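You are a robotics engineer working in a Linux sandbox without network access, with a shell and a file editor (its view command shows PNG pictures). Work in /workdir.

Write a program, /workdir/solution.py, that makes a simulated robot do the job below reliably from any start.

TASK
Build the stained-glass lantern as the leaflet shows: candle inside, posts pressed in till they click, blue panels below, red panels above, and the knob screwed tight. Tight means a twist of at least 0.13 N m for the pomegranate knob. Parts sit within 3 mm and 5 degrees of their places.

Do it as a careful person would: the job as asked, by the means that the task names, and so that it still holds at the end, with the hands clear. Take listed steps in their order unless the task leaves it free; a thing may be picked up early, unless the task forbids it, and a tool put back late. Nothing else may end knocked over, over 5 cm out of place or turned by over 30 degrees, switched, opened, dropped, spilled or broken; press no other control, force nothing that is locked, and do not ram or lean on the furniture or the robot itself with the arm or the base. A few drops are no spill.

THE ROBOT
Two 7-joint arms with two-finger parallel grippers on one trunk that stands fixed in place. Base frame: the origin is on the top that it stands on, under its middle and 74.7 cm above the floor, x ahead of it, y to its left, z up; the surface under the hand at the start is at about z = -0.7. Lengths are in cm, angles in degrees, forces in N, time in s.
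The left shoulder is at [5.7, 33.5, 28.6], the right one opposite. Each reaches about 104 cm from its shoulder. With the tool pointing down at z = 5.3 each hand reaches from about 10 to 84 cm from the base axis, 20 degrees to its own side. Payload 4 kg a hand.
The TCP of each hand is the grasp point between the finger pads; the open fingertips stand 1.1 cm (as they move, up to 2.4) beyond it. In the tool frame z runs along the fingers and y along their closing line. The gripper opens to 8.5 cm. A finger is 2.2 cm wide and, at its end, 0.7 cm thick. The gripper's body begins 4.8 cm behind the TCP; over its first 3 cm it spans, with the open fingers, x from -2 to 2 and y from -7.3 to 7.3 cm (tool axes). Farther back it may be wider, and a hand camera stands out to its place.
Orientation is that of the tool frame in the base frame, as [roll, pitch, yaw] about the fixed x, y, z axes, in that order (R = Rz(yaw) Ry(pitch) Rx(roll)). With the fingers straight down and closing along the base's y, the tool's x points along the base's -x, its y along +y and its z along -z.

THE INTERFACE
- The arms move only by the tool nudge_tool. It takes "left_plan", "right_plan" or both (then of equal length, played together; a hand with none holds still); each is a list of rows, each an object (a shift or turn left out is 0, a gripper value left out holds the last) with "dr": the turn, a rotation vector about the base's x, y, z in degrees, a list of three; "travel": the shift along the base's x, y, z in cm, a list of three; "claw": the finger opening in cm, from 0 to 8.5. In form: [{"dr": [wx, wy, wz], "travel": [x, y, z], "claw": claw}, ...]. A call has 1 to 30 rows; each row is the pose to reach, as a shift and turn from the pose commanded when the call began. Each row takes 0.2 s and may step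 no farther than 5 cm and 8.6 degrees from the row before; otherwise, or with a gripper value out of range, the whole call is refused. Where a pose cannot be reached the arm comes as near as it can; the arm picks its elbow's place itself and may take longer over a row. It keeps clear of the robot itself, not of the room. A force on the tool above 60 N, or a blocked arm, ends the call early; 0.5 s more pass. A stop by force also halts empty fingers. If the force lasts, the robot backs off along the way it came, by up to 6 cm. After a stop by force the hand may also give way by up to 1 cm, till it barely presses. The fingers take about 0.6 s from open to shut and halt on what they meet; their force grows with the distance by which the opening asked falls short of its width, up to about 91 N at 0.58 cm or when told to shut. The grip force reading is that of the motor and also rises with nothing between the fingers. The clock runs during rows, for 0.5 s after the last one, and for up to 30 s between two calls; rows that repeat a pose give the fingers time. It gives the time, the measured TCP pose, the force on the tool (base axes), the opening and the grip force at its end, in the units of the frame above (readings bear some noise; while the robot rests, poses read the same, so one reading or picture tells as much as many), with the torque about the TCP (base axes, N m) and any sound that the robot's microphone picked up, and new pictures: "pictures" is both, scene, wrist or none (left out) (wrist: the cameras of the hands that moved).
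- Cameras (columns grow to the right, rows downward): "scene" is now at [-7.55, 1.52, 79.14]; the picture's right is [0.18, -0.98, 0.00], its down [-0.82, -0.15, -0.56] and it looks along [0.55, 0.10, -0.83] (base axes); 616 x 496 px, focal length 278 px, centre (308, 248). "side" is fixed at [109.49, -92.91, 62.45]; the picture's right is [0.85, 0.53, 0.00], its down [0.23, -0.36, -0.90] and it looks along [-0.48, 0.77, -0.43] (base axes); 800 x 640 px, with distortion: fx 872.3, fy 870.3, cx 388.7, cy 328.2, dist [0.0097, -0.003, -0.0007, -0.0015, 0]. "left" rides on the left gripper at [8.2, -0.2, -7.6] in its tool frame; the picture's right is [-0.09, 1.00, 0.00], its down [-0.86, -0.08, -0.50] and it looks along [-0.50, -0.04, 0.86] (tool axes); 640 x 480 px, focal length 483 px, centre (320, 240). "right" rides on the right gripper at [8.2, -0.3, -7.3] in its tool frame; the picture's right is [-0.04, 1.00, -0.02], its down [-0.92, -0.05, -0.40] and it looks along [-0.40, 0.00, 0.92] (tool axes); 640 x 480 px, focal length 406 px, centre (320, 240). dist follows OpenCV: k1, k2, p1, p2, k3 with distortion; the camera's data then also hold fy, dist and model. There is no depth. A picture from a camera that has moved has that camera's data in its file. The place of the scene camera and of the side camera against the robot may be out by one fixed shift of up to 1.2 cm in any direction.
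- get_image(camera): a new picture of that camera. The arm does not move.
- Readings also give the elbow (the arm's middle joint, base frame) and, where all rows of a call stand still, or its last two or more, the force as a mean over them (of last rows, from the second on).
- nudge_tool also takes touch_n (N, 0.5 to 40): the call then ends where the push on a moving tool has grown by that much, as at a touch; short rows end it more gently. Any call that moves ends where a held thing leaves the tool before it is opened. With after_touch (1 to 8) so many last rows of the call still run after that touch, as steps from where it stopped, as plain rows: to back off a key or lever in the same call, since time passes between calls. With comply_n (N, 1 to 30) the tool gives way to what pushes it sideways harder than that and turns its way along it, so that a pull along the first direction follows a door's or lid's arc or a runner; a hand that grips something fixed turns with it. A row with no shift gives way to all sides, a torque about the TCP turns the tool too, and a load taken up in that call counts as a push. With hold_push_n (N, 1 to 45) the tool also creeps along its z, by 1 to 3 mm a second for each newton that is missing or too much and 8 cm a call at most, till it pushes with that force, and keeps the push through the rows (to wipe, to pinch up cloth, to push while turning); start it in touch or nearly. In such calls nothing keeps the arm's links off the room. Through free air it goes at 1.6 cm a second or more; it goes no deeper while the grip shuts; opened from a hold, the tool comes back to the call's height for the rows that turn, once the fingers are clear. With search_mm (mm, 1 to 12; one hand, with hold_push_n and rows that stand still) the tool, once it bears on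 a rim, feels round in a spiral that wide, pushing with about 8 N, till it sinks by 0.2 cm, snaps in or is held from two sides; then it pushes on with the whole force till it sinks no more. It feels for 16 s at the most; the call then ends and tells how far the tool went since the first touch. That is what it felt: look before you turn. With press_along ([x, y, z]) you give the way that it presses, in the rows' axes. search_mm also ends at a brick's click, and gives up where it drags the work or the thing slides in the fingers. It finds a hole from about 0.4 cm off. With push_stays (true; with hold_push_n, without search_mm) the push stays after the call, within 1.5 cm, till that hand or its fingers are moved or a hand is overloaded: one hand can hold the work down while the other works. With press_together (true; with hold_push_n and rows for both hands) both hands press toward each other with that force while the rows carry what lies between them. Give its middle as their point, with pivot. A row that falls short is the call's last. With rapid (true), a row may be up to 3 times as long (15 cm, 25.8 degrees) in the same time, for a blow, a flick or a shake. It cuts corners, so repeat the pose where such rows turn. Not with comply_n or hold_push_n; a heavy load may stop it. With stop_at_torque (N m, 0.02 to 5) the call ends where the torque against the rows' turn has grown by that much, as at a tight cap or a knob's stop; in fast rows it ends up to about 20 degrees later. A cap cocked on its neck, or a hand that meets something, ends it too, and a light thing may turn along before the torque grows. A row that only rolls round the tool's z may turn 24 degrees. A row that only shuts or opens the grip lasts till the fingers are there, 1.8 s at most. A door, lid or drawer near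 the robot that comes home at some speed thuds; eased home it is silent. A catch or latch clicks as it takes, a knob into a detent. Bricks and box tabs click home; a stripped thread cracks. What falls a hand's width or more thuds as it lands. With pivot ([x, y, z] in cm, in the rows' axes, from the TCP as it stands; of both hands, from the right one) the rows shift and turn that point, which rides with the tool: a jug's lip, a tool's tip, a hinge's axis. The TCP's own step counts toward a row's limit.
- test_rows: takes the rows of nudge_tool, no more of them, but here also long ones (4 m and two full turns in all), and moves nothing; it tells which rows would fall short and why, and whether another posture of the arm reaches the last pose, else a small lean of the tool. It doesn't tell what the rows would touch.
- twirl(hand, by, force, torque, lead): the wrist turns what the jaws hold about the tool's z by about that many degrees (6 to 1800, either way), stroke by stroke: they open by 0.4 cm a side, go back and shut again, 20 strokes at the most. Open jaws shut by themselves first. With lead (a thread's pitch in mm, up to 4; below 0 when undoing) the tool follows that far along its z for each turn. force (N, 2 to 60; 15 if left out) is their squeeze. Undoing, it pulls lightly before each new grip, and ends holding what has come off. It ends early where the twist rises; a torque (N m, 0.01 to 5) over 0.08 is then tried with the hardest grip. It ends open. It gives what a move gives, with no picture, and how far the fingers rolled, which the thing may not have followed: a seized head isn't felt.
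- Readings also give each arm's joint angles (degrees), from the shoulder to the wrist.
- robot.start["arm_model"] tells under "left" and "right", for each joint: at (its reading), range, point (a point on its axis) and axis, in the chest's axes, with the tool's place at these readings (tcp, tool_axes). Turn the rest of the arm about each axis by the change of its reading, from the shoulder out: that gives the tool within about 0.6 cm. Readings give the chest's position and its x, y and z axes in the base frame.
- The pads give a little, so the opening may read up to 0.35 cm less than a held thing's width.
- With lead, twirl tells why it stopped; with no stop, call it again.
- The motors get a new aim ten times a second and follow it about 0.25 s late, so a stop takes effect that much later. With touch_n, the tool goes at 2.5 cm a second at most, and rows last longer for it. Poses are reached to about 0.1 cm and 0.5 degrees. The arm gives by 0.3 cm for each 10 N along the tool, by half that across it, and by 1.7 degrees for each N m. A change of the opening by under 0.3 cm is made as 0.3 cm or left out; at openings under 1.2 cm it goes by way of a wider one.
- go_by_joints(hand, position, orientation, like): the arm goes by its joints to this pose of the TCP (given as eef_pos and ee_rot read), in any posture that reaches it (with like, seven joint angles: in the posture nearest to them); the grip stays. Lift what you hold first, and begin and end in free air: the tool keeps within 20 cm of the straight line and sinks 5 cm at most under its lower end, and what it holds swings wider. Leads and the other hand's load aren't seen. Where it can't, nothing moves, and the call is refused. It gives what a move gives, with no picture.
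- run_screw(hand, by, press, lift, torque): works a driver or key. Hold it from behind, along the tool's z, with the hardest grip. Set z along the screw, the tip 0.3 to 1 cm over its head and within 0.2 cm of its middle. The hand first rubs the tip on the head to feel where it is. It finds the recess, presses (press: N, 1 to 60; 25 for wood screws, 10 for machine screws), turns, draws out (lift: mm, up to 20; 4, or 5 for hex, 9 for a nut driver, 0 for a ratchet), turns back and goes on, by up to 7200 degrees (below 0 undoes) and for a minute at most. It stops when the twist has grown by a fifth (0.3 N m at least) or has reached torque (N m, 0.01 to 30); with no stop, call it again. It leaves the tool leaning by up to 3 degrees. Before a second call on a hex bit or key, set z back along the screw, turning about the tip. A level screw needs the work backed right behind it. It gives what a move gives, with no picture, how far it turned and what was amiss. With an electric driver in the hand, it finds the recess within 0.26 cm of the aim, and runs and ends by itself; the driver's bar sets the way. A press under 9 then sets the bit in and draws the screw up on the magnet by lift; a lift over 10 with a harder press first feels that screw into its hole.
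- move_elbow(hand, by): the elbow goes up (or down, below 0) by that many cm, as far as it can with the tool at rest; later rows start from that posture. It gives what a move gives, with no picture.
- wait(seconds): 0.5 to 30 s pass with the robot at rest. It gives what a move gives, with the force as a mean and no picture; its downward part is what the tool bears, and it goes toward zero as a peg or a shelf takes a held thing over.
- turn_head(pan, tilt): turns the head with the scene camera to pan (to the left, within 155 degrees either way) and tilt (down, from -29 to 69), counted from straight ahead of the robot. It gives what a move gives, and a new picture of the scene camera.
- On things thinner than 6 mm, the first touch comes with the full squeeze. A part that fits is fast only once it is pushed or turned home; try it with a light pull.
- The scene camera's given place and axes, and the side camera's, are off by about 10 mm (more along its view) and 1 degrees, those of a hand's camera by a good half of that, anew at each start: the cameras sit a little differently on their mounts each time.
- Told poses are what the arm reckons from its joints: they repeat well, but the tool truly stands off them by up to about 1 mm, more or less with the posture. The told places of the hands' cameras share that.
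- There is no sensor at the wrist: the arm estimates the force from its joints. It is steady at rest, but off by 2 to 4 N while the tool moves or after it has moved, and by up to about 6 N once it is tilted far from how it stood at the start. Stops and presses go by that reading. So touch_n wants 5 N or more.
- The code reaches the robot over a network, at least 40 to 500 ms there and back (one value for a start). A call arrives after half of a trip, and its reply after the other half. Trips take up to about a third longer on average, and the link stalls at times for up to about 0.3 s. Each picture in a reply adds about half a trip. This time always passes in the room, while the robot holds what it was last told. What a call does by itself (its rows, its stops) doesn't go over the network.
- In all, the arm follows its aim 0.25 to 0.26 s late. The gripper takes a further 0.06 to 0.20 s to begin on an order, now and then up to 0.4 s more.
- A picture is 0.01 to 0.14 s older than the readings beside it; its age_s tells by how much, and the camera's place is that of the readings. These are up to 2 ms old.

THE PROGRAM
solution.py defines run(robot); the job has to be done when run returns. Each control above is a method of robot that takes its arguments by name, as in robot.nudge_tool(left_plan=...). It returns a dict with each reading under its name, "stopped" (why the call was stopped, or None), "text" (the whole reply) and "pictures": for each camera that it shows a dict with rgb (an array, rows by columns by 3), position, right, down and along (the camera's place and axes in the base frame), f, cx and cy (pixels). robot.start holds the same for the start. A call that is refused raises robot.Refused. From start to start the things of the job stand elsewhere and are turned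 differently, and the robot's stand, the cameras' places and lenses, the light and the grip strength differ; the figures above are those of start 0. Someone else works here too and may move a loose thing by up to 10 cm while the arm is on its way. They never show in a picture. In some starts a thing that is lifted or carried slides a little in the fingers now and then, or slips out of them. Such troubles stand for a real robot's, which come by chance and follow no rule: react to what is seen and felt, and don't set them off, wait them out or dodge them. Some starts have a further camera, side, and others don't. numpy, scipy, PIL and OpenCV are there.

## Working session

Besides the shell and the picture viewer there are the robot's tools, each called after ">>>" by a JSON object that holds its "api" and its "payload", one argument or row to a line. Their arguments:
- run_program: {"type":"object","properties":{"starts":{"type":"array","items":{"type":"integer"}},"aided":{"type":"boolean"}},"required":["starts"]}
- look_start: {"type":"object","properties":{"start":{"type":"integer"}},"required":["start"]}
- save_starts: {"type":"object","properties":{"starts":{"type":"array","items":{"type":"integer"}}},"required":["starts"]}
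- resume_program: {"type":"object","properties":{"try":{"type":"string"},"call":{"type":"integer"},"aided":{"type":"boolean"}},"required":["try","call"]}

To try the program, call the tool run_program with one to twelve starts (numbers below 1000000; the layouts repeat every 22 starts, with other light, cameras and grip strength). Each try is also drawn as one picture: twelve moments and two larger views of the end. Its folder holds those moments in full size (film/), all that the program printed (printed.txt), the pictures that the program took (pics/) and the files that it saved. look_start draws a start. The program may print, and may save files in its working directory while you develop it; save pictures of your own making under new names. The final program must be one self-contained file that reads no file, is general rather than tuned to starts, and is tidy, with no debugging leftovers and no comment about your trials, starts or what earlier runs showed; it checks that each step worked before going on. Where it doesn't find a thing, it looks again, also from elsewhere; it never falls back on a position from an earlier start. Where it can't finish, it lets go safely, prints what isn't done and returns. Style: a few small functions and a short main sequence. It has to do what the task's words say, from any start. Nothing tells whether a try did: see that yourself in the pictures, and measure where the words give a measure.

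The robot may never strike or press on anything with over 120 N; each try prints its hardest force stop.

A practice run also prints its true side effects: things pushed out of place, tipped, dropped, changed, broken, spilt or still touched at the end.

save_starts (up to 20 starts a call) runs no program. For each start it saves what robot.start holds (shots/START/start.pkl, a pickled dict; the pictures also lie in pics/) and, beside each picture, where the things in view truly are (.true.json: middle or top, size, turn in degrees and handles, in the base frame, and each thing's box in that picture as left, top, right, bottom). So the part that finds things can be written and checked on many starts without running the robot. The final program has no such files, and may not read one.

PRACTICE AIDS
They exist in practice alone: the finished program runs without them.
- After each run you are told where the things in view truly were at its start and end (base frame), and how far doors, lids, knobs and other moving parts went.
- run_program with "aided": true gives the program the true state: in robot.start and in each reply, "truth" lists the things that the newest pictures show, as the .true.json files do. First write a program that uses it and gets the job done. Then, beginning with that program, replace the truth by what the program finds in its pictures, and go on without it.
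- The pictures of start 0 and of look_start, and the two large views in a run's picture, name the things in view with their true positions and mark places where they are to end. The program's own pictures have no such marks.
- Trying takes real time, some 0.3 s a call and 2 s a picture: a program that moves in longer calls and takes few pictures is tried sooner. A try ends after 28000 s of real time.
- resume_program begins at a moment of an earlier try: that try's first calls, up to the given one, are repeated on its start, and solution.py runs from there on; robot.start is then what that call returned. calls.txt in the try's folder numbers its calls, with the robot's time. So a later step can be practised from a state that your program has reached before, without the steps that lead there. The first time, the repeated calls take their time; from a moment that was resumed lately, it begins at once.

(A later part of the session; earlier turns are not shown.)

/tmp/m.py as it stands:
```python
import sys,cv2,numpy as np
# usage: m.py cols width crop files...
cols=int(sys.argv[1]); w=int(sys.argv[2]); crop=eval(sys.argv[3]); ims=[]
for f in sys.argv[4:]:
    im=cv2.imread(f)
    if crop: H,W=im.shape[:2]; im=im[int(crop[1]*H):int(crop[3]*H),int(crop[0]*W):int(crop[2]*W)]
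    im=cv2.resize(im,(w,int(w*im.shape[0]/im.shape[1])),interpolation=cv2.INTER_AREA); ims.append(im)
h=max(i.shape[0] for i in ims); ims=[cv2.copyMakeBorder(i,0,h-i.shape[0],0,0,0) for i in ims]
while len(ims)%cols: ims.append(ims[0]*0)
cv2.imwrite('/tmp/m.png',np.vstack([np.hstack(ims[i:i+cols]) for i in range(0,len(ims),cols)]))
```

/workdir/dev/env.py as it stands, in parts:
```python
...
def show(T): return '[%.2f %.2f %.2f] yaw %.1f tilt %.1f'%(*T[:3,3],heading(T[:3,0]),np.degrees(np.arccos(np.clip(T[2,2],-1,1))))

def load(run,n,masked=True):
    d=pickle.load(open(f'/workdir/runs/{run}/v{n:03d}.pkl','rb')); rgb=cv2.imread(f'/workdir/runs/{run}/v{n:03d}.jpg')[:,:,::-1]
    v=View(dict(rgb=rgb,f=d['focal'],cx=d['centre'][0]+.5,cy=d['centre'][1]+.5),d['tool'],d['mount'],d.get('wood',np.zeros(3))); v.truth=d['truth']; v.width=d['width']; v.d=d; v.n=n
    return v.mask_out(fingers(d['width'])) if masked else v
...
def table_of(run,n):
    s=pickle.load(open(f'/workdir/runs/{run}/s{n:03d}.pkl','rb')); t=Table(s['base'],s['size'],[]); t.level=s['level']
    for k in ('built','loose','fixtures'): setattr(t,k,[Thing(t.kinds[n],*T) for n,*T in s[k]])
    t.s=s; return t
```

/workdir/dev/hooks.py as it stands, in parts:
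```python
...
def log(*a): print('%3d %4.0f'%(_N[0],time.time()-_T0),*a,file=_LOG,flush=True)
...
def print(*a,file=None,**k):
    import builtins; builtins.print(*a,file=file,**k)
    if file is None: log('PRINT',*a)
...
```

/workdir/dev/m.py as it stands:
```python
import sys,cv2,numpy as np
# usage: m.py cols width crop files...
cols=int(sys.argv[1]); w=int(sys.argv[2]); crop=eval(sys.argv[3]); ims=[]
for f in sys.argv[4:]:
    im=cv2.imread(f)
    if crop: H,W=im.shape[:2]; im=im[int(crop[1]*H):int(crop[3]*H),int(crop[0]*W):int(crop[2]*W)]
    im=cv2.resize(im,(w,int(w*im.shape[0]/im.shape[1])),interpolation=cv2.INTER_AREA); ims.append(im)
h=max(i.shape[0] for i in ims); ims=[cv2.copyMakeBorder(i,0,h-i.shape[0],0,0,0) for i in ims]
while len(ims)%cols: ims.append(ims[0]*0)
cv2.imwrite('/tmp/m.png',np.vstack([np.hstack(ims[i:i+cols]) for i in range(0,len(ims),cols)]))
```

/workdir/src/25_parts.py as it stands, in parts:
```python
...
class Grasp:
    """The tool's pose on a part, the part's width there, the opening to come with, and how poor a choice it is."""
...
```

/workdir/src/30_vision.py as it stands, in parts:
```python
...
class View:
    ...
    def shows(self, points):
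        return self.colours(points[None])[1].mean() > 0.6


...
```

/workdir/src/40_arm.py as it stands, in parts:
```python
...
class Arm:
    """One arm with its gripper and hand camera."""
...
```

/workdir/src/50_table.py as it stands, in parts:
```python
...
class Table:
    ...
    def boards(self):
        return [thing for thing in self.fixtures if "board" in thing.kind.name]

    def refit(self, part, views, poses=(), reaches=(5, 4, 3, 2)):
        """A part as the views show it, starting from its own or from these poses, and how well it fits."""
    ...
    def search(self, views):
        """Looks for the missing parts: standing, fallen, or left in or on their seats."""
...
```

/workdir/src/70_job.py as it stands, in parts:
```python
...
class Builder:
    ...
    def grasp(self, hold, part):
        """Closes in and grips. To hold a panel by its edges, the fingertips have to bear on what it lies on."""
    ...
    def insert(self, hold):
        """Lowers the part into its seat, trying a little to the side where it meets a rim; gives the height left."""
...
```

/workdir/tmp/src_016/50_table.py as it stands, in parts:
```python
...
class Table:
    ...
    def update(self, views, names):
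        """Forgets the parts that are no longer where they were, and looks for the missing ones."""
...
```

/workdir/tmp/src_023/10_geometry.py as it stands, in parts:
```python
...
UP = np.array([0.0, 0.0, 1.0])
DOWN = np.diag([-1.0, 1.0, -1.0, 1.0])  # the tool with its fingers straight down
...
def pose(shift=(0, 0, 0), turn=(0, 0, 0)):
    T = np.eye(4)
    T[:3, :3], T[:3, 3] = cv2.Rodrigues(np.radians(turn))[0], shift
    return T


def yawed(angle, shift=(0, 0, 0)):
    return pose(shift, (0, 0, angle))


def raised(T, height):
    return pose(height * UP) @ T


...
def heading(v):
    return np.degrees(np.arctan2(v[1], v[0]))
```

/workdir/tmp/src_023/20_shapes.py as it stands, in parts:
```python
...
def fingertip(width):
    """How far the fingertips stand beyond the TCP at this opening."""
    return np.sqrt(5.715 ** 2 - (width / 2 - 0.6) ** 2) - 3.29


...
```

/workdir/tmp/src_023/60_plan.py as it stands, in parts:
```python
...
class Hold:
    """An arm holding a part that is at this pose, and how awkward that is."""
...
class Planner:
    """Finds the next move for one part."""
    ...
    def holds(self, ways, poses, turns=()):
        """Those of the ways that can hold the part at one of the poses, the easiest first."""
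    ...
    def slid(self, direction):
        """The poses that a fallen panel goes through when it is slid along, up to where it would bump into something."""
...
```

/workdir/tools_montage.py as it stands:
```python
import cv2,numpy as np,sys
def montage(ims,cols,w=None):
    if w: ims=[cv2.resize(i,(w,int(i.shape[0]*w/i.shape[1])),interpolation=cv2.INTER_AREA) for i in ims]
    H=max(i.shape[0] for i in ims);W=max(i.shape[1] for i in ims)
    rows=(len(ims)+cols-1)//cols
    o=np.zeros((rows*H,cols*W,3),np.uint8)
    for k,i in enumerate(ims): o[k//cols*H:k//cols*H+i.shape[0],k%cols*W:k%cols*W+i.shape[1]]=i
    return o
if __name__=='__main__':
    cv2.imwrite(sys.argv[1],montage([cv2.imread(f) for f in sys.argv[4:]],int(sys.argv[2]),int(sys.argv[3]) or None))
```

View /tmp/m.png

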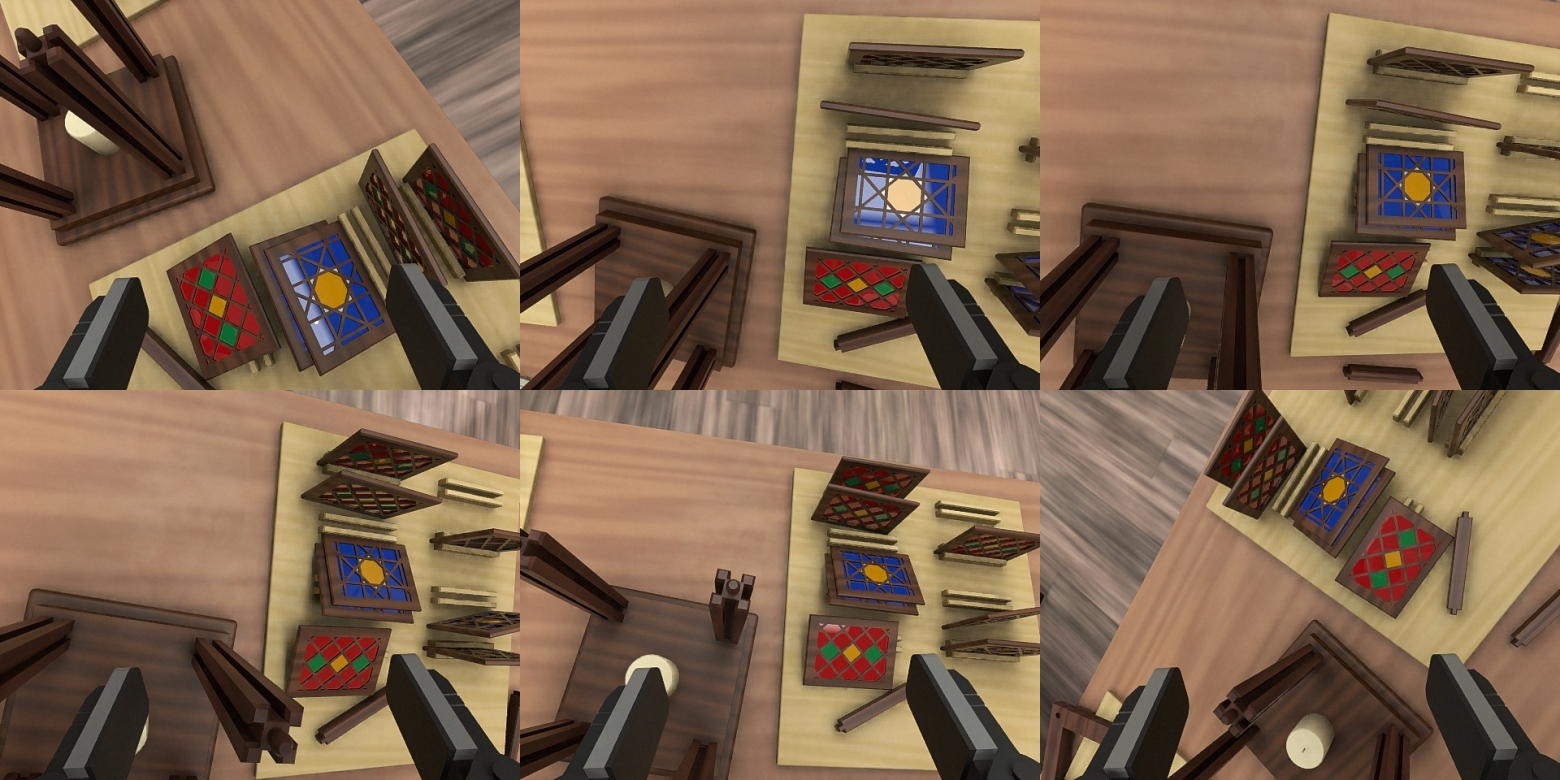

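```bash
cd /workdir && export OMP_NUM_THREADS=1 OPENBLAS_NUM_THREADS=1; ls runs/026_start59/s*.pkl | xargs -n1 basename | tr '\n' ' '; cat > tmp/a1.py <<'E'
import sys; sys.path.insert(0,'dev')
from env import *
def arms_of(t):
    out=[]
    for d in t.s['arms']:
        a=Arm.__new__(Arm); vars(a).update(d); a.held=None; out.append(a)
    return out
t=table_of('026_start59',442); arms=arms_of(t)[::-1]
for p in t.loose: print(p.kind.name,show(p.pose))
print([show(b.pose) for b in t.boards()],t.level,t.size)
part=[p for p in t.loose if p.kind.name=='blue panel'][0]
P=Planner(arms,t,part); print(len(P.picks))
T=part.pose
tips = [yawed(heading(T[:3, 0]) + a, T[:3, 3] + (fingertip(1.5) + 0.6) * UP) @ DOWN for a in (90, -90)]
starts = P.holds([Hold(arm, Grasp(inv(T) @ X, 1.5, 1.5, 0), T) for arm, X in product(arms, tips)], [T], [np.eye(4)])
print('starts',len(starts))
ways=[way for way in P.ways if way.grasp.cost < 5]
for d in np.r_[T[:3, ::2].T, -T[:3, ::2].T]:
    print(d.round(2))
    for i,X in enumerate(P.slid(d)): print('   ',i,show(X),len(P.holds(ways,[X])),len(P.holds(P.ways,[X])))
E
python tmp/a1.py
```

```text
s073.pkl s094.pkl s117.pkl s140.pkl s163.pkl s186.pkl s239.pkl s266.pkl s288.pkl s339.pkl s385.pkl s397.pkl s410.pkl s418.pkl s432.pkl s442.pkl s483.pkl s557.pkl s597.pkl s642.pkl s712.pkl s761.pkl s808.pkl rail [42.00 12.00 1.02] yaw -90.0 tilt 0.0
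red panel [42.00 -40.00 3.89] yaw 180.0 tilt 0.0
frame [69.74 15.33 0.43] yaw 18.2 tilt 0.0
roof [65.99 34.10 0.43] yaw 70.4 tilt 0.0
knob [47.16 22.21 0.43] yaw -3.5 tilt 0.0
red panel [66.87 -29.50 3.89] yaw 85.3 tilt 0.0
red panel [60.21 -42.40 3.89] yaw 85.1 tilt 0.0
rail [30.03 -43.63 0.27] yaw 160.2 tilt 0.0
rail [39.14 -50.11 0.27] yaw 166.4 tilt 0.0
rail [35.58 -29.38 0.27] yaw 78.4 tilt 0.0
red panel [45.96 -24.52 1.14] yaw 87.8 tilt 81.6
blue panel [57.22 -29.59 2.20] yaw 85.0 tilt 115.6
blue panel [56.88 -29.63 2.07] yaw 84.8 tilt 115.1
['[56.47 20.53 -0.33] yaw -0.9 tilt 0.0', '[53.71 -35.10 -0.33] yaw -4.7 tilt 0.0'] -0.3286245891791553 1.0500624309609203
0
starts 0
[0.09 1.   0.02]
[ 0.9  -0.07 -0.43]
[-0.09 -1.   -0.02]
[-0.9   0.07  0.43]
```

```bash
cd /workdir && export OMP_NUM_THREADS=1 OPENBLAS_NUM_THREADS=1; cat >> dev/env.py <<'E'
def arms_of(t):
    out=[]
    for d in t.s['arms']:
        a=Arm.__new__(Arm); vars(a).update(d); a.held=None; out.append(a)
    return out
E
cat > tmp/a1.py <<'E'
import sys; sys.path.insert(0,'dev')
from env import *
for n in (288,442):
    t=table_of('026_start59',n); arms=arms_of(t)[::-1]
    if n==442: t.loose.pop()
    part=[p for p in t.loose if p.kind.name=='blue panel'][0]; print(show(part.pose))
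    P=Planner(arms,t,part); print(len(P.picks))
    T=part.pose
    for h in (0.6,0.9,1.2,1.5):
        tips = [yawed(heading(T[:3, 0]) + a, T[:3, 3] + (fingertip(1.5) + h) * UP) @ DOWN for a in (90, -90,0,180)]
        starts = P.holds([Hold(arm, Grasp(inv(T) @ X, 1.5, 1.5, 0), T) for arm, X in product(arms, tips)], [T], [np.eye(4)])
        print('starts',h,len(starts))
    ways=[way for way in P.ways if way.grasp.cost < 5]
    for d in np.r_[T[:3, ::2].T, -T[:3, ::2].T]:
        print(d.round(2))
        for i,X in enumerate(P.slid(d)):
            if i%2: print('   ',i,show(X),len(P.holds(ways,[X])),len(P.holds(P.ways,[X])))
E
python tmp/a1.py; grep -n -E "left the tool|slipped" runs/0*/log.txt | grep -v TROUBLE | grep -v PRINT | cut -c1-200
```

```text
[57.21 -29.60 2.17] yaw 84.8 tilt 115.2
0
starts 0.6 3
starts 0.9 3
starts 1.2 3
starts 1.5 3
[0.09 1.   0.02]
[ 0.9  -0.07 -0.43]
[-0.09 -1.   -0.02]
[-0.9   0.07  0.43]
    1 [56.21 -29.52 1.70] yaw 85.1 tilt 90.0 2 4
[57.22 -29.59 2.20] yaw 85.0 tilt 115.6
0
starts 0.6 3
starts 0.9 3
starts 1.2 3
starts 1.5 3
[0.09 1.   0.02]
[ 0.9  -0.07 -0.43]
[-0.09 -1.   -0.02]
[-0.9   0.07  0.43]
    1 [56.22 -29.52 1.70] yaw 85.3 tilt 90.0 18 46
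    3 [55.23 -29.44 1.70] yaw 85.3 tilt 90.0 18 51
    5 [54.23 -29.36 1.70] yaw 85.3 tilt 90.0 18 44
    7 [53.23 -29.29 1.70] yaw 85.3 tilt 90.0 16 50
    9 [52.23 -29.21 1.90] yaw 85.3 tilt 93.7 18 42
    11 [51.24 -29.14 1.65] yaw 85.3 tilt 106.9 0 0
    13 [50.24 -29.06 1.89] yaw 85.3 tilt 101.5 0 8
    15 [49.24 -28.98 2.08] yaw 85.0 tilt 90.0 19 92
    17 [48.25 -28.91 2.03] yaw 84.9 tilt 82.2 11 64
    19 [47.25 -28.83 1.89] yaw 84.9 tilt 81.7 7 62
runs/011_start24/log.txt:64:199  528     r  {} [54.42, -29.55, 25.74] F [0.3, 0.0, 0.9] w 0.0 43.2 stopped in row 4: the held thing left the tool; the commanded pose is now the measured one
runs/012_start32/log.txt:133:265  855     r  {} [62.53, -20.13, 10.08] F [3.2, 0.6, -3.0] w 0.0 58.2 stopped in row 5: the held thing left the tool; the commanded pose is now the measured one
runs/016_start24/log.txt:101:239  496     r  {} [46.65, -17.94, 10.63] F [0.0, -0.5, 0.0] w 0.0 42.7 stopped in row 5: the held thing left the tool; the commanded pose is now the measured one
runs/018_start24/log.txt:105:457 1114     r  {} [35.55, -37.59, 9.51] F [2.6, 0.9, 0.4] w 0.0 28.4 heard: thud / stopped in row 17: the held thing left the tool; the commanded pose is now the measured
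runs/018_start24/log.txt:116:481 1190     r  {} [35.82, -38.29, 3.47] F [-1.3, 1.0, 8.9] w 2.04 1.8 stopped in row 2: the held thing left the tool; the commanded pose is now the measured one
runs/019_start36/log.txt:16: 30   68     r  {} [44.84, -5.63, 3.13] F [-0.5, 0.4, 0.0] w 0.0 34.4 stopped in row 4: the held thing left the tool; the commanded pose is now the measured one
runs/019_start36/log.txt:43: 64  134     r  {} [46.13, -5.48, 1.38] F [-1.5, 0.7, 1.4] w 6.45 0.3 stopped in row 2: the held thing left the tool; the commanded pose is now the measured one
runs/019_start36/log.txt:46: 66  138     r  {} [46.15, -5.51, 3.39] F [-0.9, -0.7, -2.8] w 0.0 30.9 stopped in row 4: the held thing left the tool; the commanded pose is now the measured one
runs/020_start30/log.txt:122:270  631     r  {} [52.61, -26.53, 24.08] F [0.5, -0.2, 1.0] w 0.0 25.4 stopped in row 4: the held thing left the tool; the commanded pose is now the measured one
runs/023_start49/log.txt:73:198  522     r  {} [50.6, -41.57, 11.43] F [0.3, 0.1, -2.9] w 0.0 33.3 stopped in row 5: the held thing left the tool; the commanded pose is now the measured one
runs/023_start49/log.txt:243:535 1263     r  {} [55.69, -29.83, 10.92] F [-1.0, 0.5, -0.9] w 0.0 32.9 stopped in row 5: the held thing left the tool; the commanded pose is now the measured one
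runs/024_start65/log.txt:276:518 1286     l  {} [65.94, 7.27, 21.35] F [-0.6, -0.1, -0.7] M 0.06 w 0.0 26.6 stopped in row 6: the held thing left the tool; the commanded pose is now the measured one
runs/026_start57/log.txt:135:289  941     r  {} [63.5, -33.13, 9.56] F [-1.3, -0.5, -0.1] M 0.06 w 0.0 66.5 stopped in row 5: the held thing left the tool; the commanded pose is now the measured one
runs/026_start57/log.txt:223:464 1373     r  {} [71.75, -31.24, 16.15] F [-0.4, -0.7, 0.0] M 0.13 w 0.0 66.4 stopped in row 4: the held thing left the tool; the commanded pose is now the measured one
runs/026_start57/log.txt:235:518 1546     r  {} [55.15, -21.39, 9.59] F [-0.1, 0.8, 0.3] M 0.12 w 0.0 66.0 stopped in row 5: the held thing left the tool; the commanded pose is now the measured one
runs/026_start59/log.txt:73:196  804     r  {} [56.15, -19.77, 28.62] F [0.9, 0.0, -1.0] M 0.12 w 0.0 41.8 heard: thud / stopped in row 12: the held thing left the tool; the commanded pose is now the 
runs/026_start83/log.txt:256:523 1669     r  {} [49.77, -8.33, 27.15] F [0.6, -0.6, -0.5] M -0.3 w 0.0 76.3 heard: thud / stopped in row 13: the held thing left the tool; the commanded pose is now the
runs/026_start83/log.txt:290:617 1944     l  {} [52.59, 30.51, 5.63] F [0.1, 1.3, 0.8] M -0.08 w 0.0 76.1 stopped in row 5: the held thing left the tool; the commanded pose is now the measured one
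```

```bash
cd /workdir && export OMP_NUM_THREADS=1 OPENBLAS_NUM_THREADS=1; cp -r src tmp/src_026; cat > tmp/a2.py <<'E'
import sys,re; sys.path.insert(0,'dev')
from env import *
R='026_start59'
L=[l for l in open(f'runs/{R}/log.txt') if ' review ' in l]
for l in L:
    n=int(l.split()[0]); ids=eval(re.search(r'review (\[[0-9, ]+\])',l).group(1))
    if not os.path.exists(f'runs/{R}/s{n:03d}.pkl'): continue
    t=table_of(R,n); V=[load(R,i) for i in ids]
    for p in [p for p in t.loose if p.kind.name=='blue panel' and abs(p.pose[2,2])<0.999]:
        t0=time.time(); s0=t.refit(p,V)
        out=[]
        for a in (-25,-12,12,25):
            q,s=t.refit(p,V,[p.pose@pose(turn=(a,0,0))]); out.append('%.2f/%.0f'%(s,np.degrees(np.arccos(abs(q.pose[2,2])))))
        q,s=t.refit(p,V,[raised(p.pose,h)@pose(turn=(a,0,0)) for a in (-25,-12,0,12,25) for h in (0,0.6)])
        print(n,len(V),sum(v.shows(p.points) for v in V),show(p.pose),'%.2f'%s0[1],out,'| %.2f'%s,show(q.pose),'%.0fs'%(time.time()-t0))
E
python tmp/a2.py
```

```text
239 18 14 [57.21 -29.60 2.17] yaw 84.8 tilt 115.2 0.69 ['0.46/81', '0.68/66', '0.62/63', '0.26/45'] | 0.69 [57.22 -29.60 2.17] yaw 84.8 tilt 115.2 2s
239 18 2 [64.27 12.22 4.36] yaw 107.8 tilt 35.9 0.61 ['0.04/56', '0.13/46', '0.54/30', '0.36/10'] | 0.61 [64.26 12.22 4.37] yaw 107.8 tilt 35.8 1s
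339 18 2 [57.25 -29.70 2.18] yaw 84.8 tilt 114.9 0.72 ['0.51/86', '0.66/69', '0.53/52', '0.35/39'] | 0.72 [57.22 -29.82 2.19] yaw 84.7 tilt 116.0 1s
339 18 5 [47.36 -0.54 5.14] yaw 169.1 tilt 4.1 0.48 ['0.33/20', '0.38/7', '0.41/12', '0.28/26'] | 0.48 [47.35 -0.52 5.19] yaw 169.1 tilt 3.9 2s
385 18 12 [57.22 -29.59 2.20] yaw 85.0 tilt 115.6 0.69 ['0.45/86', '0.67/67', '0.44/52', '0.26/40'] | 0.69 [57.21 -29.60 2.16] yaw 84.7 tilt 113.9 2s
385 18 12 [56.88 -29.63 2.07] yaw 84.8 tilt 115.1 0.63 ['0.54/81', '0.53/80', '0.68/63', '0.44/50'] | 0.69 [57.22 -29.59 2.18] yaw 85.3 tilt 116.4 2s
483 18 14 [57.21 -29.59 2.15] yaw 85.1 tilt 115.6 0.68 ['0.45/80', '0.67/66', '0.61/63', '0.36/42'] | 0.68 [57.22 -29.59 2.15] yaw 85.0 tilt 115.5 2s
483 18 2 [64.25 12.44 4.13] yaw 111.4 tilt 34.8 0.28 ['0.06/51', '0.16/41', '0.51/27', '0.41/16'] | 0.54 [64.38 12.72 4.31] yaw 112.7 tilt 35.9 1s
557 18 12 [57.21 -29.58 2.16] yaw 85.3 tilt 116.4 0.70 ['0.45/79', '0.68/66', '0.62/61', '0.29/40'] | 0.70 [57.20 -29.58 2.22] yaw 85.4 tilt 117.2 1s
557 18 12 [56.98 -29.58 1.69] yaw 85.5 tilt 95.5 0.55 ['0.55/82', '0.55/85', '0.44/76', '0.64/66'] | 0.69 [57.21 -29.56 2.16] yaw 85.5 tilt 116.9 1s
597 18 14 [57.18 -29.57 2.21] yaw 85.1 tilt 113.3 0.67 ['0.37/90', '0.65/66', '0.68/64', '0.40/48'] | 0.68 [57.20 -29.58 2.18] yaw 85.0 tilt 116.1 2s
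597 18 14 [56.99 -29.56 1.41] yaw 85.4 tilt 89.2 0.57 ['0.63/79', '0.52/77', '0.43/79', '0.63/69'] | 0.63 [57.12 -29.57 1.92] yaw 85.2 tilt 110.9 2s
642 18 14 [57.21 -29.59 2.14] yaw 85.0 tilt 115.6 0.68 ['0.45/81', '0.67/66', '0.69/63', '0.24/38'] | 0.69 [57.19 -29.59 2.18] yaw 85.1 tilt 117.0 2s
642 18 14 [57.03 -29.58 1.94] yaw 85.1 tilt 100.8 0.56 ['0.54/79', '0.55/80', '0.66/67', '0.67/63'] | 0.68 [57.20 -29.58 2.18] yaw 85.1 tilt 116.2 2s
712 18 6 [57.20 -29.58 2.12] yaw 85.1 tilt 115.7 0.69 ['0.45/80', '0.66/67', '0.68/64', '0.30/36'] | 0.69 [57.19 -29.59 2.16] yaw 84.9 tilt 116.2 1s
712 18 6 [56.99 -29.61 1.25] yaw 85.7 tilt 85.9 0.57 ['0.31/57', '0.56/78', '0.51/89', '0.57/65'] | 0.64 [57.12 -29.60 2.12] yaw 85.0 tilt 109.2 1s
761 18 14 [57.21 -29.59 2.14] yaw 85.1 tilt 115.7 0.69 ['0.39/89', '0.65/66', '0.69/63', '0.25/41'] | 0.69 [57.19 -29.59 2.17] yaw 85.1 tilt 116.7 2s
761 18 14 [57.00 -29.56 1.16] yaw 85.0 tilt 82.6 0.58 ['0.37/68', '0.57/83', '0.54/88', '0.46/74'] | 0.65 [57.13 -29.60 2.02] yaw 85.8 tilt 112.8 2s
808 18 18 [57.20 -29.59 2.16] yaw 85.1 tilt 115.7 0.67 ['0.40/88', '0.67/66', '0.67/63', '0.25/38'] | 0.67 [57.20 -29.59 2.20] yaw 85.0 tilt 116.2 2s
808 18 18 [56.98 -29.58 1.66] yaw 85.4 tilt 95.2 0.54 ['0.52/83', '0.55/85', '0.65/67', '0.68/66'] | 0.69 [57.19 -29.57 2.17] yaw 85.2 tilt 116.6 2s
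```

```bash
cd /workdir && cat dev/ed.py build.sh; cat tmp/r.py; cat tmp/drop.py; sed -n 1,60p dev/stats.py
```

```text
def sub(f,a,b,n=1):
    s=open(f).read(); assert a in s,(f,a); open(f,'w').write(s.replace(a,b) if n==0 else s.replace(a,b,n))
def between(f,a,b,new):
    s=open(f).read(); i=s.index(a); j=s.index(b,i) if b else len(s); open(f,'w').write(s[:i]+new+s[j:])
#!/bin/sh
cd /workdir; cat src/[0-9]*.py dev/hooks.py $1 > solution.py; python -m py_compile solution.py
RESUME='/workdir/runs/020_start23/s519.pkl'
_pick=Builder.pick; _COUNT={}
DROPS={('candle',1),('post',1),('post',4),('rail',2),('roof',1),('knob',1)}
def _p(b,part,hold):
    _pick(b,part,hold); n=part.kind.name; _COUNT[n]=_COUNT.get(n,0)+1
    if (n,_COUNT[n]) in DROPS:
        a=hold.arm; log('  DROPPING',n); h,a.held=a.held,None
        a.move(raised(a.pose,1.5),.5,claw=a.width+.6); a.move(raised(a.pose,6),3); a.held=h; a.grip(0)
Builder.pick=_p
import sys,re,glob,collections
import numpy as np
S=collections.defaultdict(list)
for d in sys.argv[1:]:
    kind=None; k=0; tag=d.split('start')[1]
    for l in open(d+'/log.txt'):
        if m:=re.search(r'ADVANCE ([a-z ]+)',l): kind=m[1].strip()
        if m:=re.search(r'fit (\w+) ([\d.]+) d\[(.*?)\]',l):
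            what=m[1]
            if what=='sight': what=('held','lantern')[k%2]; k+=1
            S[what,kind].append((float(m[2]),float(m[3].split()[2]),tag+':'+l.split()[0]))
        if m:=re.search(r' left \[(.*?)\] of',l): S['left',kind].append((-float(m[1].split()[2]),float(m[1].split()[2]),tag+':'+l.split()[0]))
for key in sorted(S):
    v=sorted(S[key]); z=[x[1] for x in v]
    print('%-10s %-10s n%3d med %.2f'%(*key,len(v),v[len(v)//2][0]),' '.join('%.2f@%s'%(x[0],x[2]) for x in v[:4]),'| z %.2f %.2f %.2f'%(min(z),np.median(z),max(z)) if key[0]!='lantern' else '')
```

```bash
cd /workdir && for s in 57 60 83; do echo == $s; grep -E "TROUBLE in adv|review|SLIDE|RELAY|HANDOVER" runs/026_start$s/log.txt | sed -E 's/review \[[0-9, ]+\]/review/' | cut -c1-230; done; grep -h -B2 TORQUE runs/026*/log.txt | cut -c1-120
```

```text
== 57
 78  450   plan left base RELAY grasp [0.00 4.04 3.80] y-0.0 t0.0 open 6.7 from [55.41 2.59 -0.93] y9.0 t0.0 to [52.00 0.00 -0.93] y9.0 t0.0
291  944   TROUBLE in advance a part slipped from the right hand
335 1065   review missing {} base [51.88 0.08 -0.93] y9.0 t0.0 [('blue panel', '[63.46 -33.34 3.08] y94.1 t0.0')]
466 1375   TROUBLE in advance a part slipped from the right hand
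507 1502   review missing {} base [51.89 0.09 -0.93] y8.9 t0.0 [('red panel', '[73.75 -32.39 3.26] y94.5 t4.9')]
520 1548   TROUBLE in advance a part slipped from the right hand
561 1653   review missing {} base [51.89 0.09 -0.93] y8.9 t0.0 [('red panel', '[58.53 -21.71 1.00] y94.6 t72.4')]
632 1852   plan right red panel SLIDE grasp [0.01 2.88 -0.91] y90.0 t72.4 open 1.5 from [58.61 -21.71 0.98] y94.4 t72.4 to [57.61 -21.79 1.00] y94.4 t90.0
640 1873   plan right red panel SEAT HANDOVER grasp [-3.19 1.53 0.00] y180.0 t90.0 open 7.4 from [57.57 -21.87 1.20] y-85.9 t89.7 to [47.04 -0.65 12.86] y98.8 t0.0
718 2075   TROUBLE in advance the roof does not sit in its place
759 2162   review missing {} base [51.98 0.06 -0.93] y9.0 t0.0 [('roof', '[52.10 -0.05 17.54] y14.7 t0.5')]
788 2245   plan left knob RELAY grasp [-0.32 0.00 2.69] y180.0 t10.0 open 4.7 from [35.25 31.03 -0.93] y177.5 t0.0 to [38.00 24.00 -0.93] y180.0 t0.0
== 60
 80  540   plan left base RELAY grasp [0.00 4.27 3.88] y-0.0 t0.0 open 7.0 from [53.82 8.24 -0.19] y56.2 t0.0 to [46.00 8.00 -0.19] y32.2 t0.0
 84  550   TROUBLE in advance the hand met something on its way to the base
125  747   review missing {'rail': 2} base [53.78 8.26 -0.19] y56.2 t0.0 [('base', '[45.59 9.18 -0.19] y-124.5 t0.0')]
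153  874   review missing {} base [53.78 8.26 -0.19] y56.2 t0.0 [('rail', '[37.23 -29.87 1.17] y75.4 t0.0'), ('rail', '[31.41 -21.84 0.41] y109.0 t0.0')]
626 2147   plan left knob RELAY grasp [-0.32 0.00 2.73] y180.0 t10.0 open 4.8 from [35.37 38.96 0.57] y-179.4 t0.0 to [46.00 40.00 0.57] y180.0 t0.0
== 83
 99  513   TROUBLE in advance the post is not where it was
140  691   review missing {} base [50.19 0.49 -0.23] y20.8 t0.0 [('post', '[42.30 31.16 0.65] y13.0 t0.1')]
398 1344   plan right rail RELAY HANDOVER grasp [2.81 2.03 0.00] y180.0 t90.0 open 3.1 from [48.44 -43.40 0.34] y-171.6 t90.0 to [46.00 -28.00 1.06] y90.0 t0.0
525 1672   TROUBLE in advance a part slipped from the right hand
566 1785   review missing {} base [50.09 0.81 -0.23] y21.6 t0.0 [('red panel', '[54.59 -10.72 0.48] y104.3 t88.1')]
571 1817   plan left red panel SEAT HANDOVER grasp [-3.21 1.52 0.00] y180.0 t90.0 open 7.4 from [54.56 -10.68 0.48] y104.2 t88.1 to [45.51 -1.00 13.65] y-68.4 t0.0
619 1947   TROUBLE in advance a part slipped from the left hand
660 2021   review missing {} base [50.05 0.79 -0.23] y21.6 t0.0 [('frame', '[53.57 25.64 0.49] y13.0 t0.0')]
709 2148   plan left knob RELAY grasp [-0.32 0.00 2.70] y180.0 t10.0 open 4.7 from [37.45 30.27 0.49] y179.8 t0.0 to [38.00 24.00 0.49] y150.0 t0.0
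614 2246     r  {} [55.98, -13.24, 26.22] F [-0.7, 1.6, 0.5] M 0.29 w 2.84 67.8 
615 2249     r  {} [56.01, -13.32, 26.22] F [-1.1, 1.0, 0.2] M 0.0 w 3.96 0.1 
615 2249   TORQUE True
--
585 2217     l  {} [46.08, -3.9, 25.95] F [1.5, 0.5, 0.3] M 0.06 w 2.83 93.7 
586 2220     l  {} [46.09, -3.91, 25.91] F [-0.1, 0.7, 1.5] M -0.21 w 4.0 0.0 
586 2220   TORQUE True
--
832 2782     r  {} [51.86, -0.05, 24.38] F [-0.1, -1.2, 0.7] M 0.3 w 2.66 82.7 
833 2785     r  {} [51.86, -0.04, 24.38] F [-0.5, -0.8, 0.5] M 0.01 w 4.03 0.1 
833 2785   TORQUE True
--
669 2663     l  {} [45.58, 9.22, 26.36] F [1.2, 4.0, -2.6] M 0.49 w 2.79 40.8 
670 2667     l  {} [45.5, 9.22, 26.35] F [-0.9, 1.4, -2.3] M 0.12 w 3.96 0.0 
670 2667   TORQUE True
--
569 2098     r  {} [50.05, 1.95, 25.18] F [1.0, 0.8, 0.5] M 0.2 w 2.74 84.3 
570 2102     r  {} [50.05, 1.95, 25.17] F [0.9, 1.3, 0.0] M -0.12 w 4.0 0.1 
570 2102   TORQUE True
--
588 2096     l  {} [42.04, -4.39, 24.86] F [-1.3, -0.4, 1.0] M 0.34 w 2.63 59.6 
589 2099     l  {} [42.05, -4.39, 24.85] F [-1.0, -0.4, 1.0] M -0.06 w 4.0 0.2 
589 2099   TORQUE True
--
759 2727     r  {} [50.06, 0.67, 25.14] F [0.4, 1.0, 0.9] M 0.05 w 2.73 94.6 
760 2730     r  {} [50.06, 0.66, 25.14] F [0.3, 1.3, 1.2] M -0.27 w 4.03 0.3 
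760 2730   TORQUE True
```

```bash
cd /workdir && awk '$1>=694 && $1<=785' runs/026_start57/log.txt | cut -c1-220 | grep -v go_by
```

```text
697 2013   fit inspect 0.71 d[-0.04  0.05  0.02] r[-0.2 -0.3  0. ] [0.71 0.71 0.71]
697 2014   plan left roof SEAT grasp [0.00 0.00 6.16] y-135.0 t0.0 open 4.2 from [67.28 41.93 -0.21] y132.7 t0.0 to [51.99 0.07 16.70] y98.8 t0.0
699 2018     l  {'touch_n': 7} [67.24, 41.94, 6.02] F [-1.6, 0.8, 0.4] M -0.1 w 4.25 0.2 
700 2020     l  {} [67.25, 41.95, 6.05] F [-1.6, 0.9, 0.7] M -0.09 w 2.26 82.9 
704 2029      true in hand [ 0.01 -0.03 -0.03] tilt 0
706 2031      true in hand [-0.04 -0.01 -0.  ] tilt 0
706 2032   fit sight 0.13 d[-0.01  0.    0.76] r[ 0. -0.  0.] [0.13 0.11 0.11]
706 2032   fit sight 0.72 d[ 0.03 -0.04  0.  ] r[ 0.  -0.  -0.2] [0.72 0.72 0.72]
708 2039     l  {'touch_n': 6} [51.97, 0.03, 23.74] F [-1.2, 0.7, 0.4] M 0.0 w 2.26 82.9 stopped in row 11: touch
708 2039    left [-0.03 -0.02  0.27] of 1.5
709 2047     l  {'touch_n': 15} [52.01, 0.01, 23.74] F [-1.2, 0.4, -0.1] M -0.13 w 2.26 82.1 stopped in row 9: touch
710 2061     l  {'touch_n': 28} [52.11, -0.01, 23.71] F [-1.4, 0.8, 0.4] M -0.1 w 2.26 83.0 stopped in row 16: touch
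711 2064     l  {} [52.02, 0.1, 23.7] F [-1.4, 0.8, -0.3] M -0.07 w 4.22 0.1 
716 2072   TROUBLE in check_seat the roof does not sit in its place
716 2072   fit check_seat 0.19 d[-0.01 -0.    0.2 ] r[ 0.4 -0.4  0.1] 
717 2073     l  {} [56.18, 5.66, 30.87] F [-2.3, -0.1, 0.1] M -0.19 w 4.25 0.1 
718 2075   TROUBLE in carry_out the roof does not sit in its place
718 2075   TROUBLE in advance the roof does not sit in its place
718 2075 PRINT Looking again: the roof does not sit in its place
759 2162   review [737, 739, 741, 743, 745, 747, 749, 751, 753, 755, 757, 759, 720, 722, 724, 726, 728, 730] missing {} base [51.98 0.06 -0.93] y9.0 t0.0 [('roof', '[52.10 -0.05 17.54] y14.7 t0.5')]
759 2162 ADVANCE roof [  9 -16 -57 107  15  69 -76] [-55   3 -25  87   1  91  40]
767 2197   fit inspect 0.68 d[0.01 0.03 0.  ] r[ 0.2 -0.6  0. ] [0.68 0.68 0.68]
767 2198   plan left roof SEAT grasp [0.00 0.00 6.16] y-135.0 t0.0 open 4.2 from [52.11 -0.02 17.54] y104.7 t0.4 to [51.98 0.06 16.70] y99.0 t0.0
769 2204     l  {'touch_n': 7} [52.1, 0.02, 23.75] F [-1.3, 0.7, 0.2] M -0.12 w 4.25 0.0 
770 2207     l  {} [52.09, 0.03, 23.74] F [-1.1, 0.9, 0.5] M -0.13 w 2.26 82.7 
774 2213      true in hand [-0.01  0.05 -0.03] tilt 0
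776 2215      true in hand [ 0.03  0.06 -0.02] tilt 0
776 2216   fit sight 0.74 d[0.01 0.   0.25] r[-0.  -0.1 -0. ] [0.63 0.61 0.47]
776 2216   fit sight 0.75 d[-0.02  0.    0.  ] r[-0.  -0.  -0.2] [0.75 0.75 0.75]
778 2225     l  {'touch_n': 6} [51.96, 0.0, 23.0] F [-2.1, 2.0, -0.2] M -0.03 w 2.26 82.4 stopped in row 12: touch
778 2225    left [ 0.   -0.06  0.1 ] of 1.5
779 2227     l  {} [51.96, 0.0, 22.99] F [-1.8, 1.7, -0.7] M -0.04 w 4.22 0.1 
784 2233   fit check_seat 0.68 d[-0.07 -0.05  0.12] r[-0.3  0.2  0.1] 
784 2233 ADVANCE knob [ 18  40 -25  52  16  91  -1] [-55   3 -25  87   1  91  40]
```

```bash
cd /workdir && export OMP_NUM_THREADS=1 OPENBLAS_NUM_THREADS=1; python dev/stats.py runs/026_* runs/025_*; python dev/m.py 3 520 None runs/026_start57/o697_inspect.jpg runs/026_start57/o706_sight.jpg runs/026_start57/o776_sight.jpg; python - <<'E'
import pickle
for n in (695,697,704,706,714,716,767,774,776,784):
    d=pickle.load(open(f'/workdir/runs/026_start57/v{n}.pkl','rb'))
    print(n,[(x['centre'],x.get('yaw')) for x in d['truth'] if 'roof' in x['name']])
E
cat dev/cases.py
```

```text
check_seat blue panel n 38 med 0.69 0.56@64:267 0.56@83:303 0.57@60:331 0.57@62:272 | z -0.16 0.02 0.08
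check_seat candle     n 10 med 0.78 0.74@51:153 0.74@57:107 0.75@60:177 0.77@62:110 | z -0.05 0.07 0.10
check_seat frame      n  9 med 0.76 0.73@51:706 0.73@55:554 0.76@62:509 0.76@56:523 | z 0.00 0.05 0.11
check_seat knob       n  9 med 0.50 0.40@48:1111 0.47@51:897 0.49@55:621 0.49@62:576 | z 0.00 0.15 0.17
check_seat post       n 40 med 0.78 0.64@55:130 0.66@55:174 0.66@55:152 0.73@51:236 | z -0.02 0.06 0.10
check_seat rail       n 36 med 0.69 0.61@48:697 0.62@57:412 0.63@62:361 0.64@48:775 | z -0.15 0.01 0.11
check_seat red panel  n 36 med 0.69 0.59@48:851 0.61@57:584 0.61@64:492 0.62@60:552 | z -0.10 0.04 0.21
check_seat roof       n 10 med 0.70 0.19@57:716 0.67@51:786 0.68@55:575 0.68@57:784 | z -0.00 0.08 0.20
hand_over  rail       n  3 med 0.75 0.58@55:382 0.75@62:383 0.82@83:415 | z -0.22 -0.01 -0.00
hand_over  red panel  n  2 med 0.79 0.71@83:589 0.79@57:658 | z -0.07 0.01 0.10
held       blue panel n 54 med 0.58 0.42@48:666 0.45@51:375 0.45@51:441 0.45@60:315 | z 0.00 0.25 1.25
held       candle     n 10 med 0.76 0.57@48:193 0.61@51:142 0.74@59:86 0.74@57:99 | z 0.01 0.20 0.25
held       frame      n  9 med 0.74 0.64@57:685 0.69@64:506 0.70@55:546 0.71@60:587 | z 0.11 0.24 0.76
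held       knob       n  9 med 0.55 0.49@56:557 0.52@55:589 0.53@64:560 0.55@51:868 | z 0.21 0.23 0.26
held       post       n 60 med 0.73 0.39@56:194 0.47@48:424 0.47@48:431 0.49@60:271 | z -0.01 0.20 1.03
held       rail       n 36 med 0.63 0.44@48:689 0.51@48:821 0.54@64:379 0.54@56:406 | z 0.22 0.25 0.50
held       red panel  n 38 med 0.59 0.37@48:907 0.44@51:676 0.46@57:619 0.47@48:842 | z 0.00 0.25 1.50
held       roof       n 10 med 0.70 0.13@57:706 0.58@56:536 0.66@62:522 0.69@60:614 | z 0.17 0.23 0.76
inspect    base       n  4 med 0.76 0.73@60:80 0.75@62:80 0.76@56:85 0.80@57:78 | z -0.05 -0.03 -0.02
inspect    blue panel n 51 med 0.79 0.30@59:344 0.34@59:488 0.36@59:293 0.58@59:720 | z -0.76 0.04 1.25
inspect    candle     n 13 med 0.58 0.41@48:137 0.41@48:77 0.46@48:184 0.48@51:133 | z -0.04 0.01 0.04
inspect    frame      n 10 med 0.84 0.74@55:537 0.76@51:689 0.79@48:920 0.83@60:578 | z -0.02 0.01 0.04
inspect    knob       n 16 med 0.63 0.54@83:722 0.54@55:580 0.54@62:535 0.56@48:1073 | z -0.02 0.01 0.04
inspect    post       n 47 med 0.77 0.00@83:99 0.66@55:105 0.66@55:134 0.68@55:156 | z -0.23 0.09 0.14
inspect    rail       n 44 med 0.81 0.69@60:470 0.71@51:555 0.71@55:428 0.71@62:321 | z -0.13 -0.01 0.05
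inspect    red panel  n 40 med 0.81 0.63@57:640 0.76@57:459 0.77@83:571 0.77@55:514 | z -0.14 0.04 0.12
inspect    roof       n 12 med 0.75 0.67@51:710 0.68@57:767 0.68@51:769 0.71@57:697 | z -0.24 0.03 0.06
lantern    blue panel n 54 med 0.72 0.64@62:263 0.65@48:666 0.65@57:271 0.65@60:388 
lantern    candle     n 10 med 0.79 0.63@51:142 0.65@48:193 0.70@55:91 0.70@62:101 
lantern    frame      n  9 med 0.60 0.51@55:546 0.55@51:698 0.58@62:501 0.59@48:929 
lantern    knob       n  9 med 0.57 0.52@48:1082 0.52@57:810 0.53@83:731 0.55@56:557 
lantern    post       n 60 med 0.77 0.66@51:330 0.71@48:297 0.71@51:227 0.71@55:187 
lantern    rail       n 36 med 0.65 0.56@83:385 0.58@62:330 0.59@62:352 0.61@48:689 
lantern    red panel  n 38 med 0.63 0.58@48:907 0.58@60:565 0.58@62:434 0.58@62:456 
lantern    roof       n 10 med 0.72 0.64@48:1004 0.65@60:614 0.66@51:778 0.70@62:522 
left       base       n  3 med 0.01 0.00@56:91 0.01@57:84 0.01@62:86 | z -0.01 -0.01 -0.00
left       blue panel n 59 med -0.02 -15.23@55:235 -15.21@56:240 -15.20@56:233 -15.19@56:226 | z -0.77 0.02 15.23
left       candle     n 10 med -0.09 -1.34@51:144 -0.97@55:93 -0.96@83:92 -0.56@62:103 | z 0.06 0.18 1.34
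left       frame      n  9 med -0.06 -0.25@60:589 -0.07@48:931 -0.07@56:517 -0.07@57:687 | z -0.01 0.06 0.25
left       knob       n 14 med -0.61 -0.81@56:559 -0.75@83:733 -0.72@55:591 -0.71@57:812 | z -0.02 0.62 0.81
left       post       n 62 med -0.24 -1.53@60:244 -1.52@60:192 -1.51@56:196 -1.49@55:116 | z -0.03 0.24 1.53
left       rail       n 42 med -0.03 -0.09@48:790 -0.09@62:392 -0.08@51:566 -0.08@57:406 | z -0.08 0.04 0.09
left       red panel  n 39 med -0.02 -6.85@83:458 -6.60@51:650 -0.50@57:634 -0.36@48:887 | z -0.74 0.02 6.85
left       roof       n 10 med -0.07 -0.27@57:708 -0.13@60:616 -0.10@57:778 -0.07@48:1006 | z 0.02 0.07 0.27
695 [([67.3, 41.9, 2.8], 133.0)]
697 [([67.3, 41.9, 2.8], 133.0)]
704 [([52.7, 0.8, 23.5], 105.0)]
706 [([52.1, 0.0, 22.0], 105.0)]
714 [([52.1, 0.0, 20.5], 105.0)]
716 [([52.1, 0.0, 20.5], 105.0)]
767 [([52.1, 0.0, 20.5], 105.0)]
774 [([52.6, 0.8, 23.5], 99.0)]
776 [([52.0, 0.1, 22.0], 99.0)]
784 [([52.0, 0.0, 19.8], 99.0)]
import sys; sys.path.insert(0,'dev')
from env import *
import re
def cases(name,runs=('020*','023*')):
    """(run, table, part, views) for each inspect of this kind"""
    out=[]
    for d in sorted(sum((glob.glob('runs/'+r) for r in runs),[])):
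        R=d[5:]; st=None
        for l in open(d+'/log.txt'):
            if m:=re.search(r'^ *(\d+) +\d+ ADVANCE',l): st=int(m[1])
            if (m:=re.search(r'^ *(\d+) +\d+ +plan \w+ '+name+r' .*from \[(.*?)\]',l)):
                n=int(m[1]); t=table_of(R,st); p=np.array(m[2].split(),float); part=min(t.loose,key=lambda x:norm(x.pose[:3,3]-p))
                V=[load(R,k) for k in range(st+1,n+1) if os.path.exists(f'{d}/v{k:03d}.pkl')]
                if len(V)==2: out.append((R+':%d'%n,t,part,V))
    return out
```

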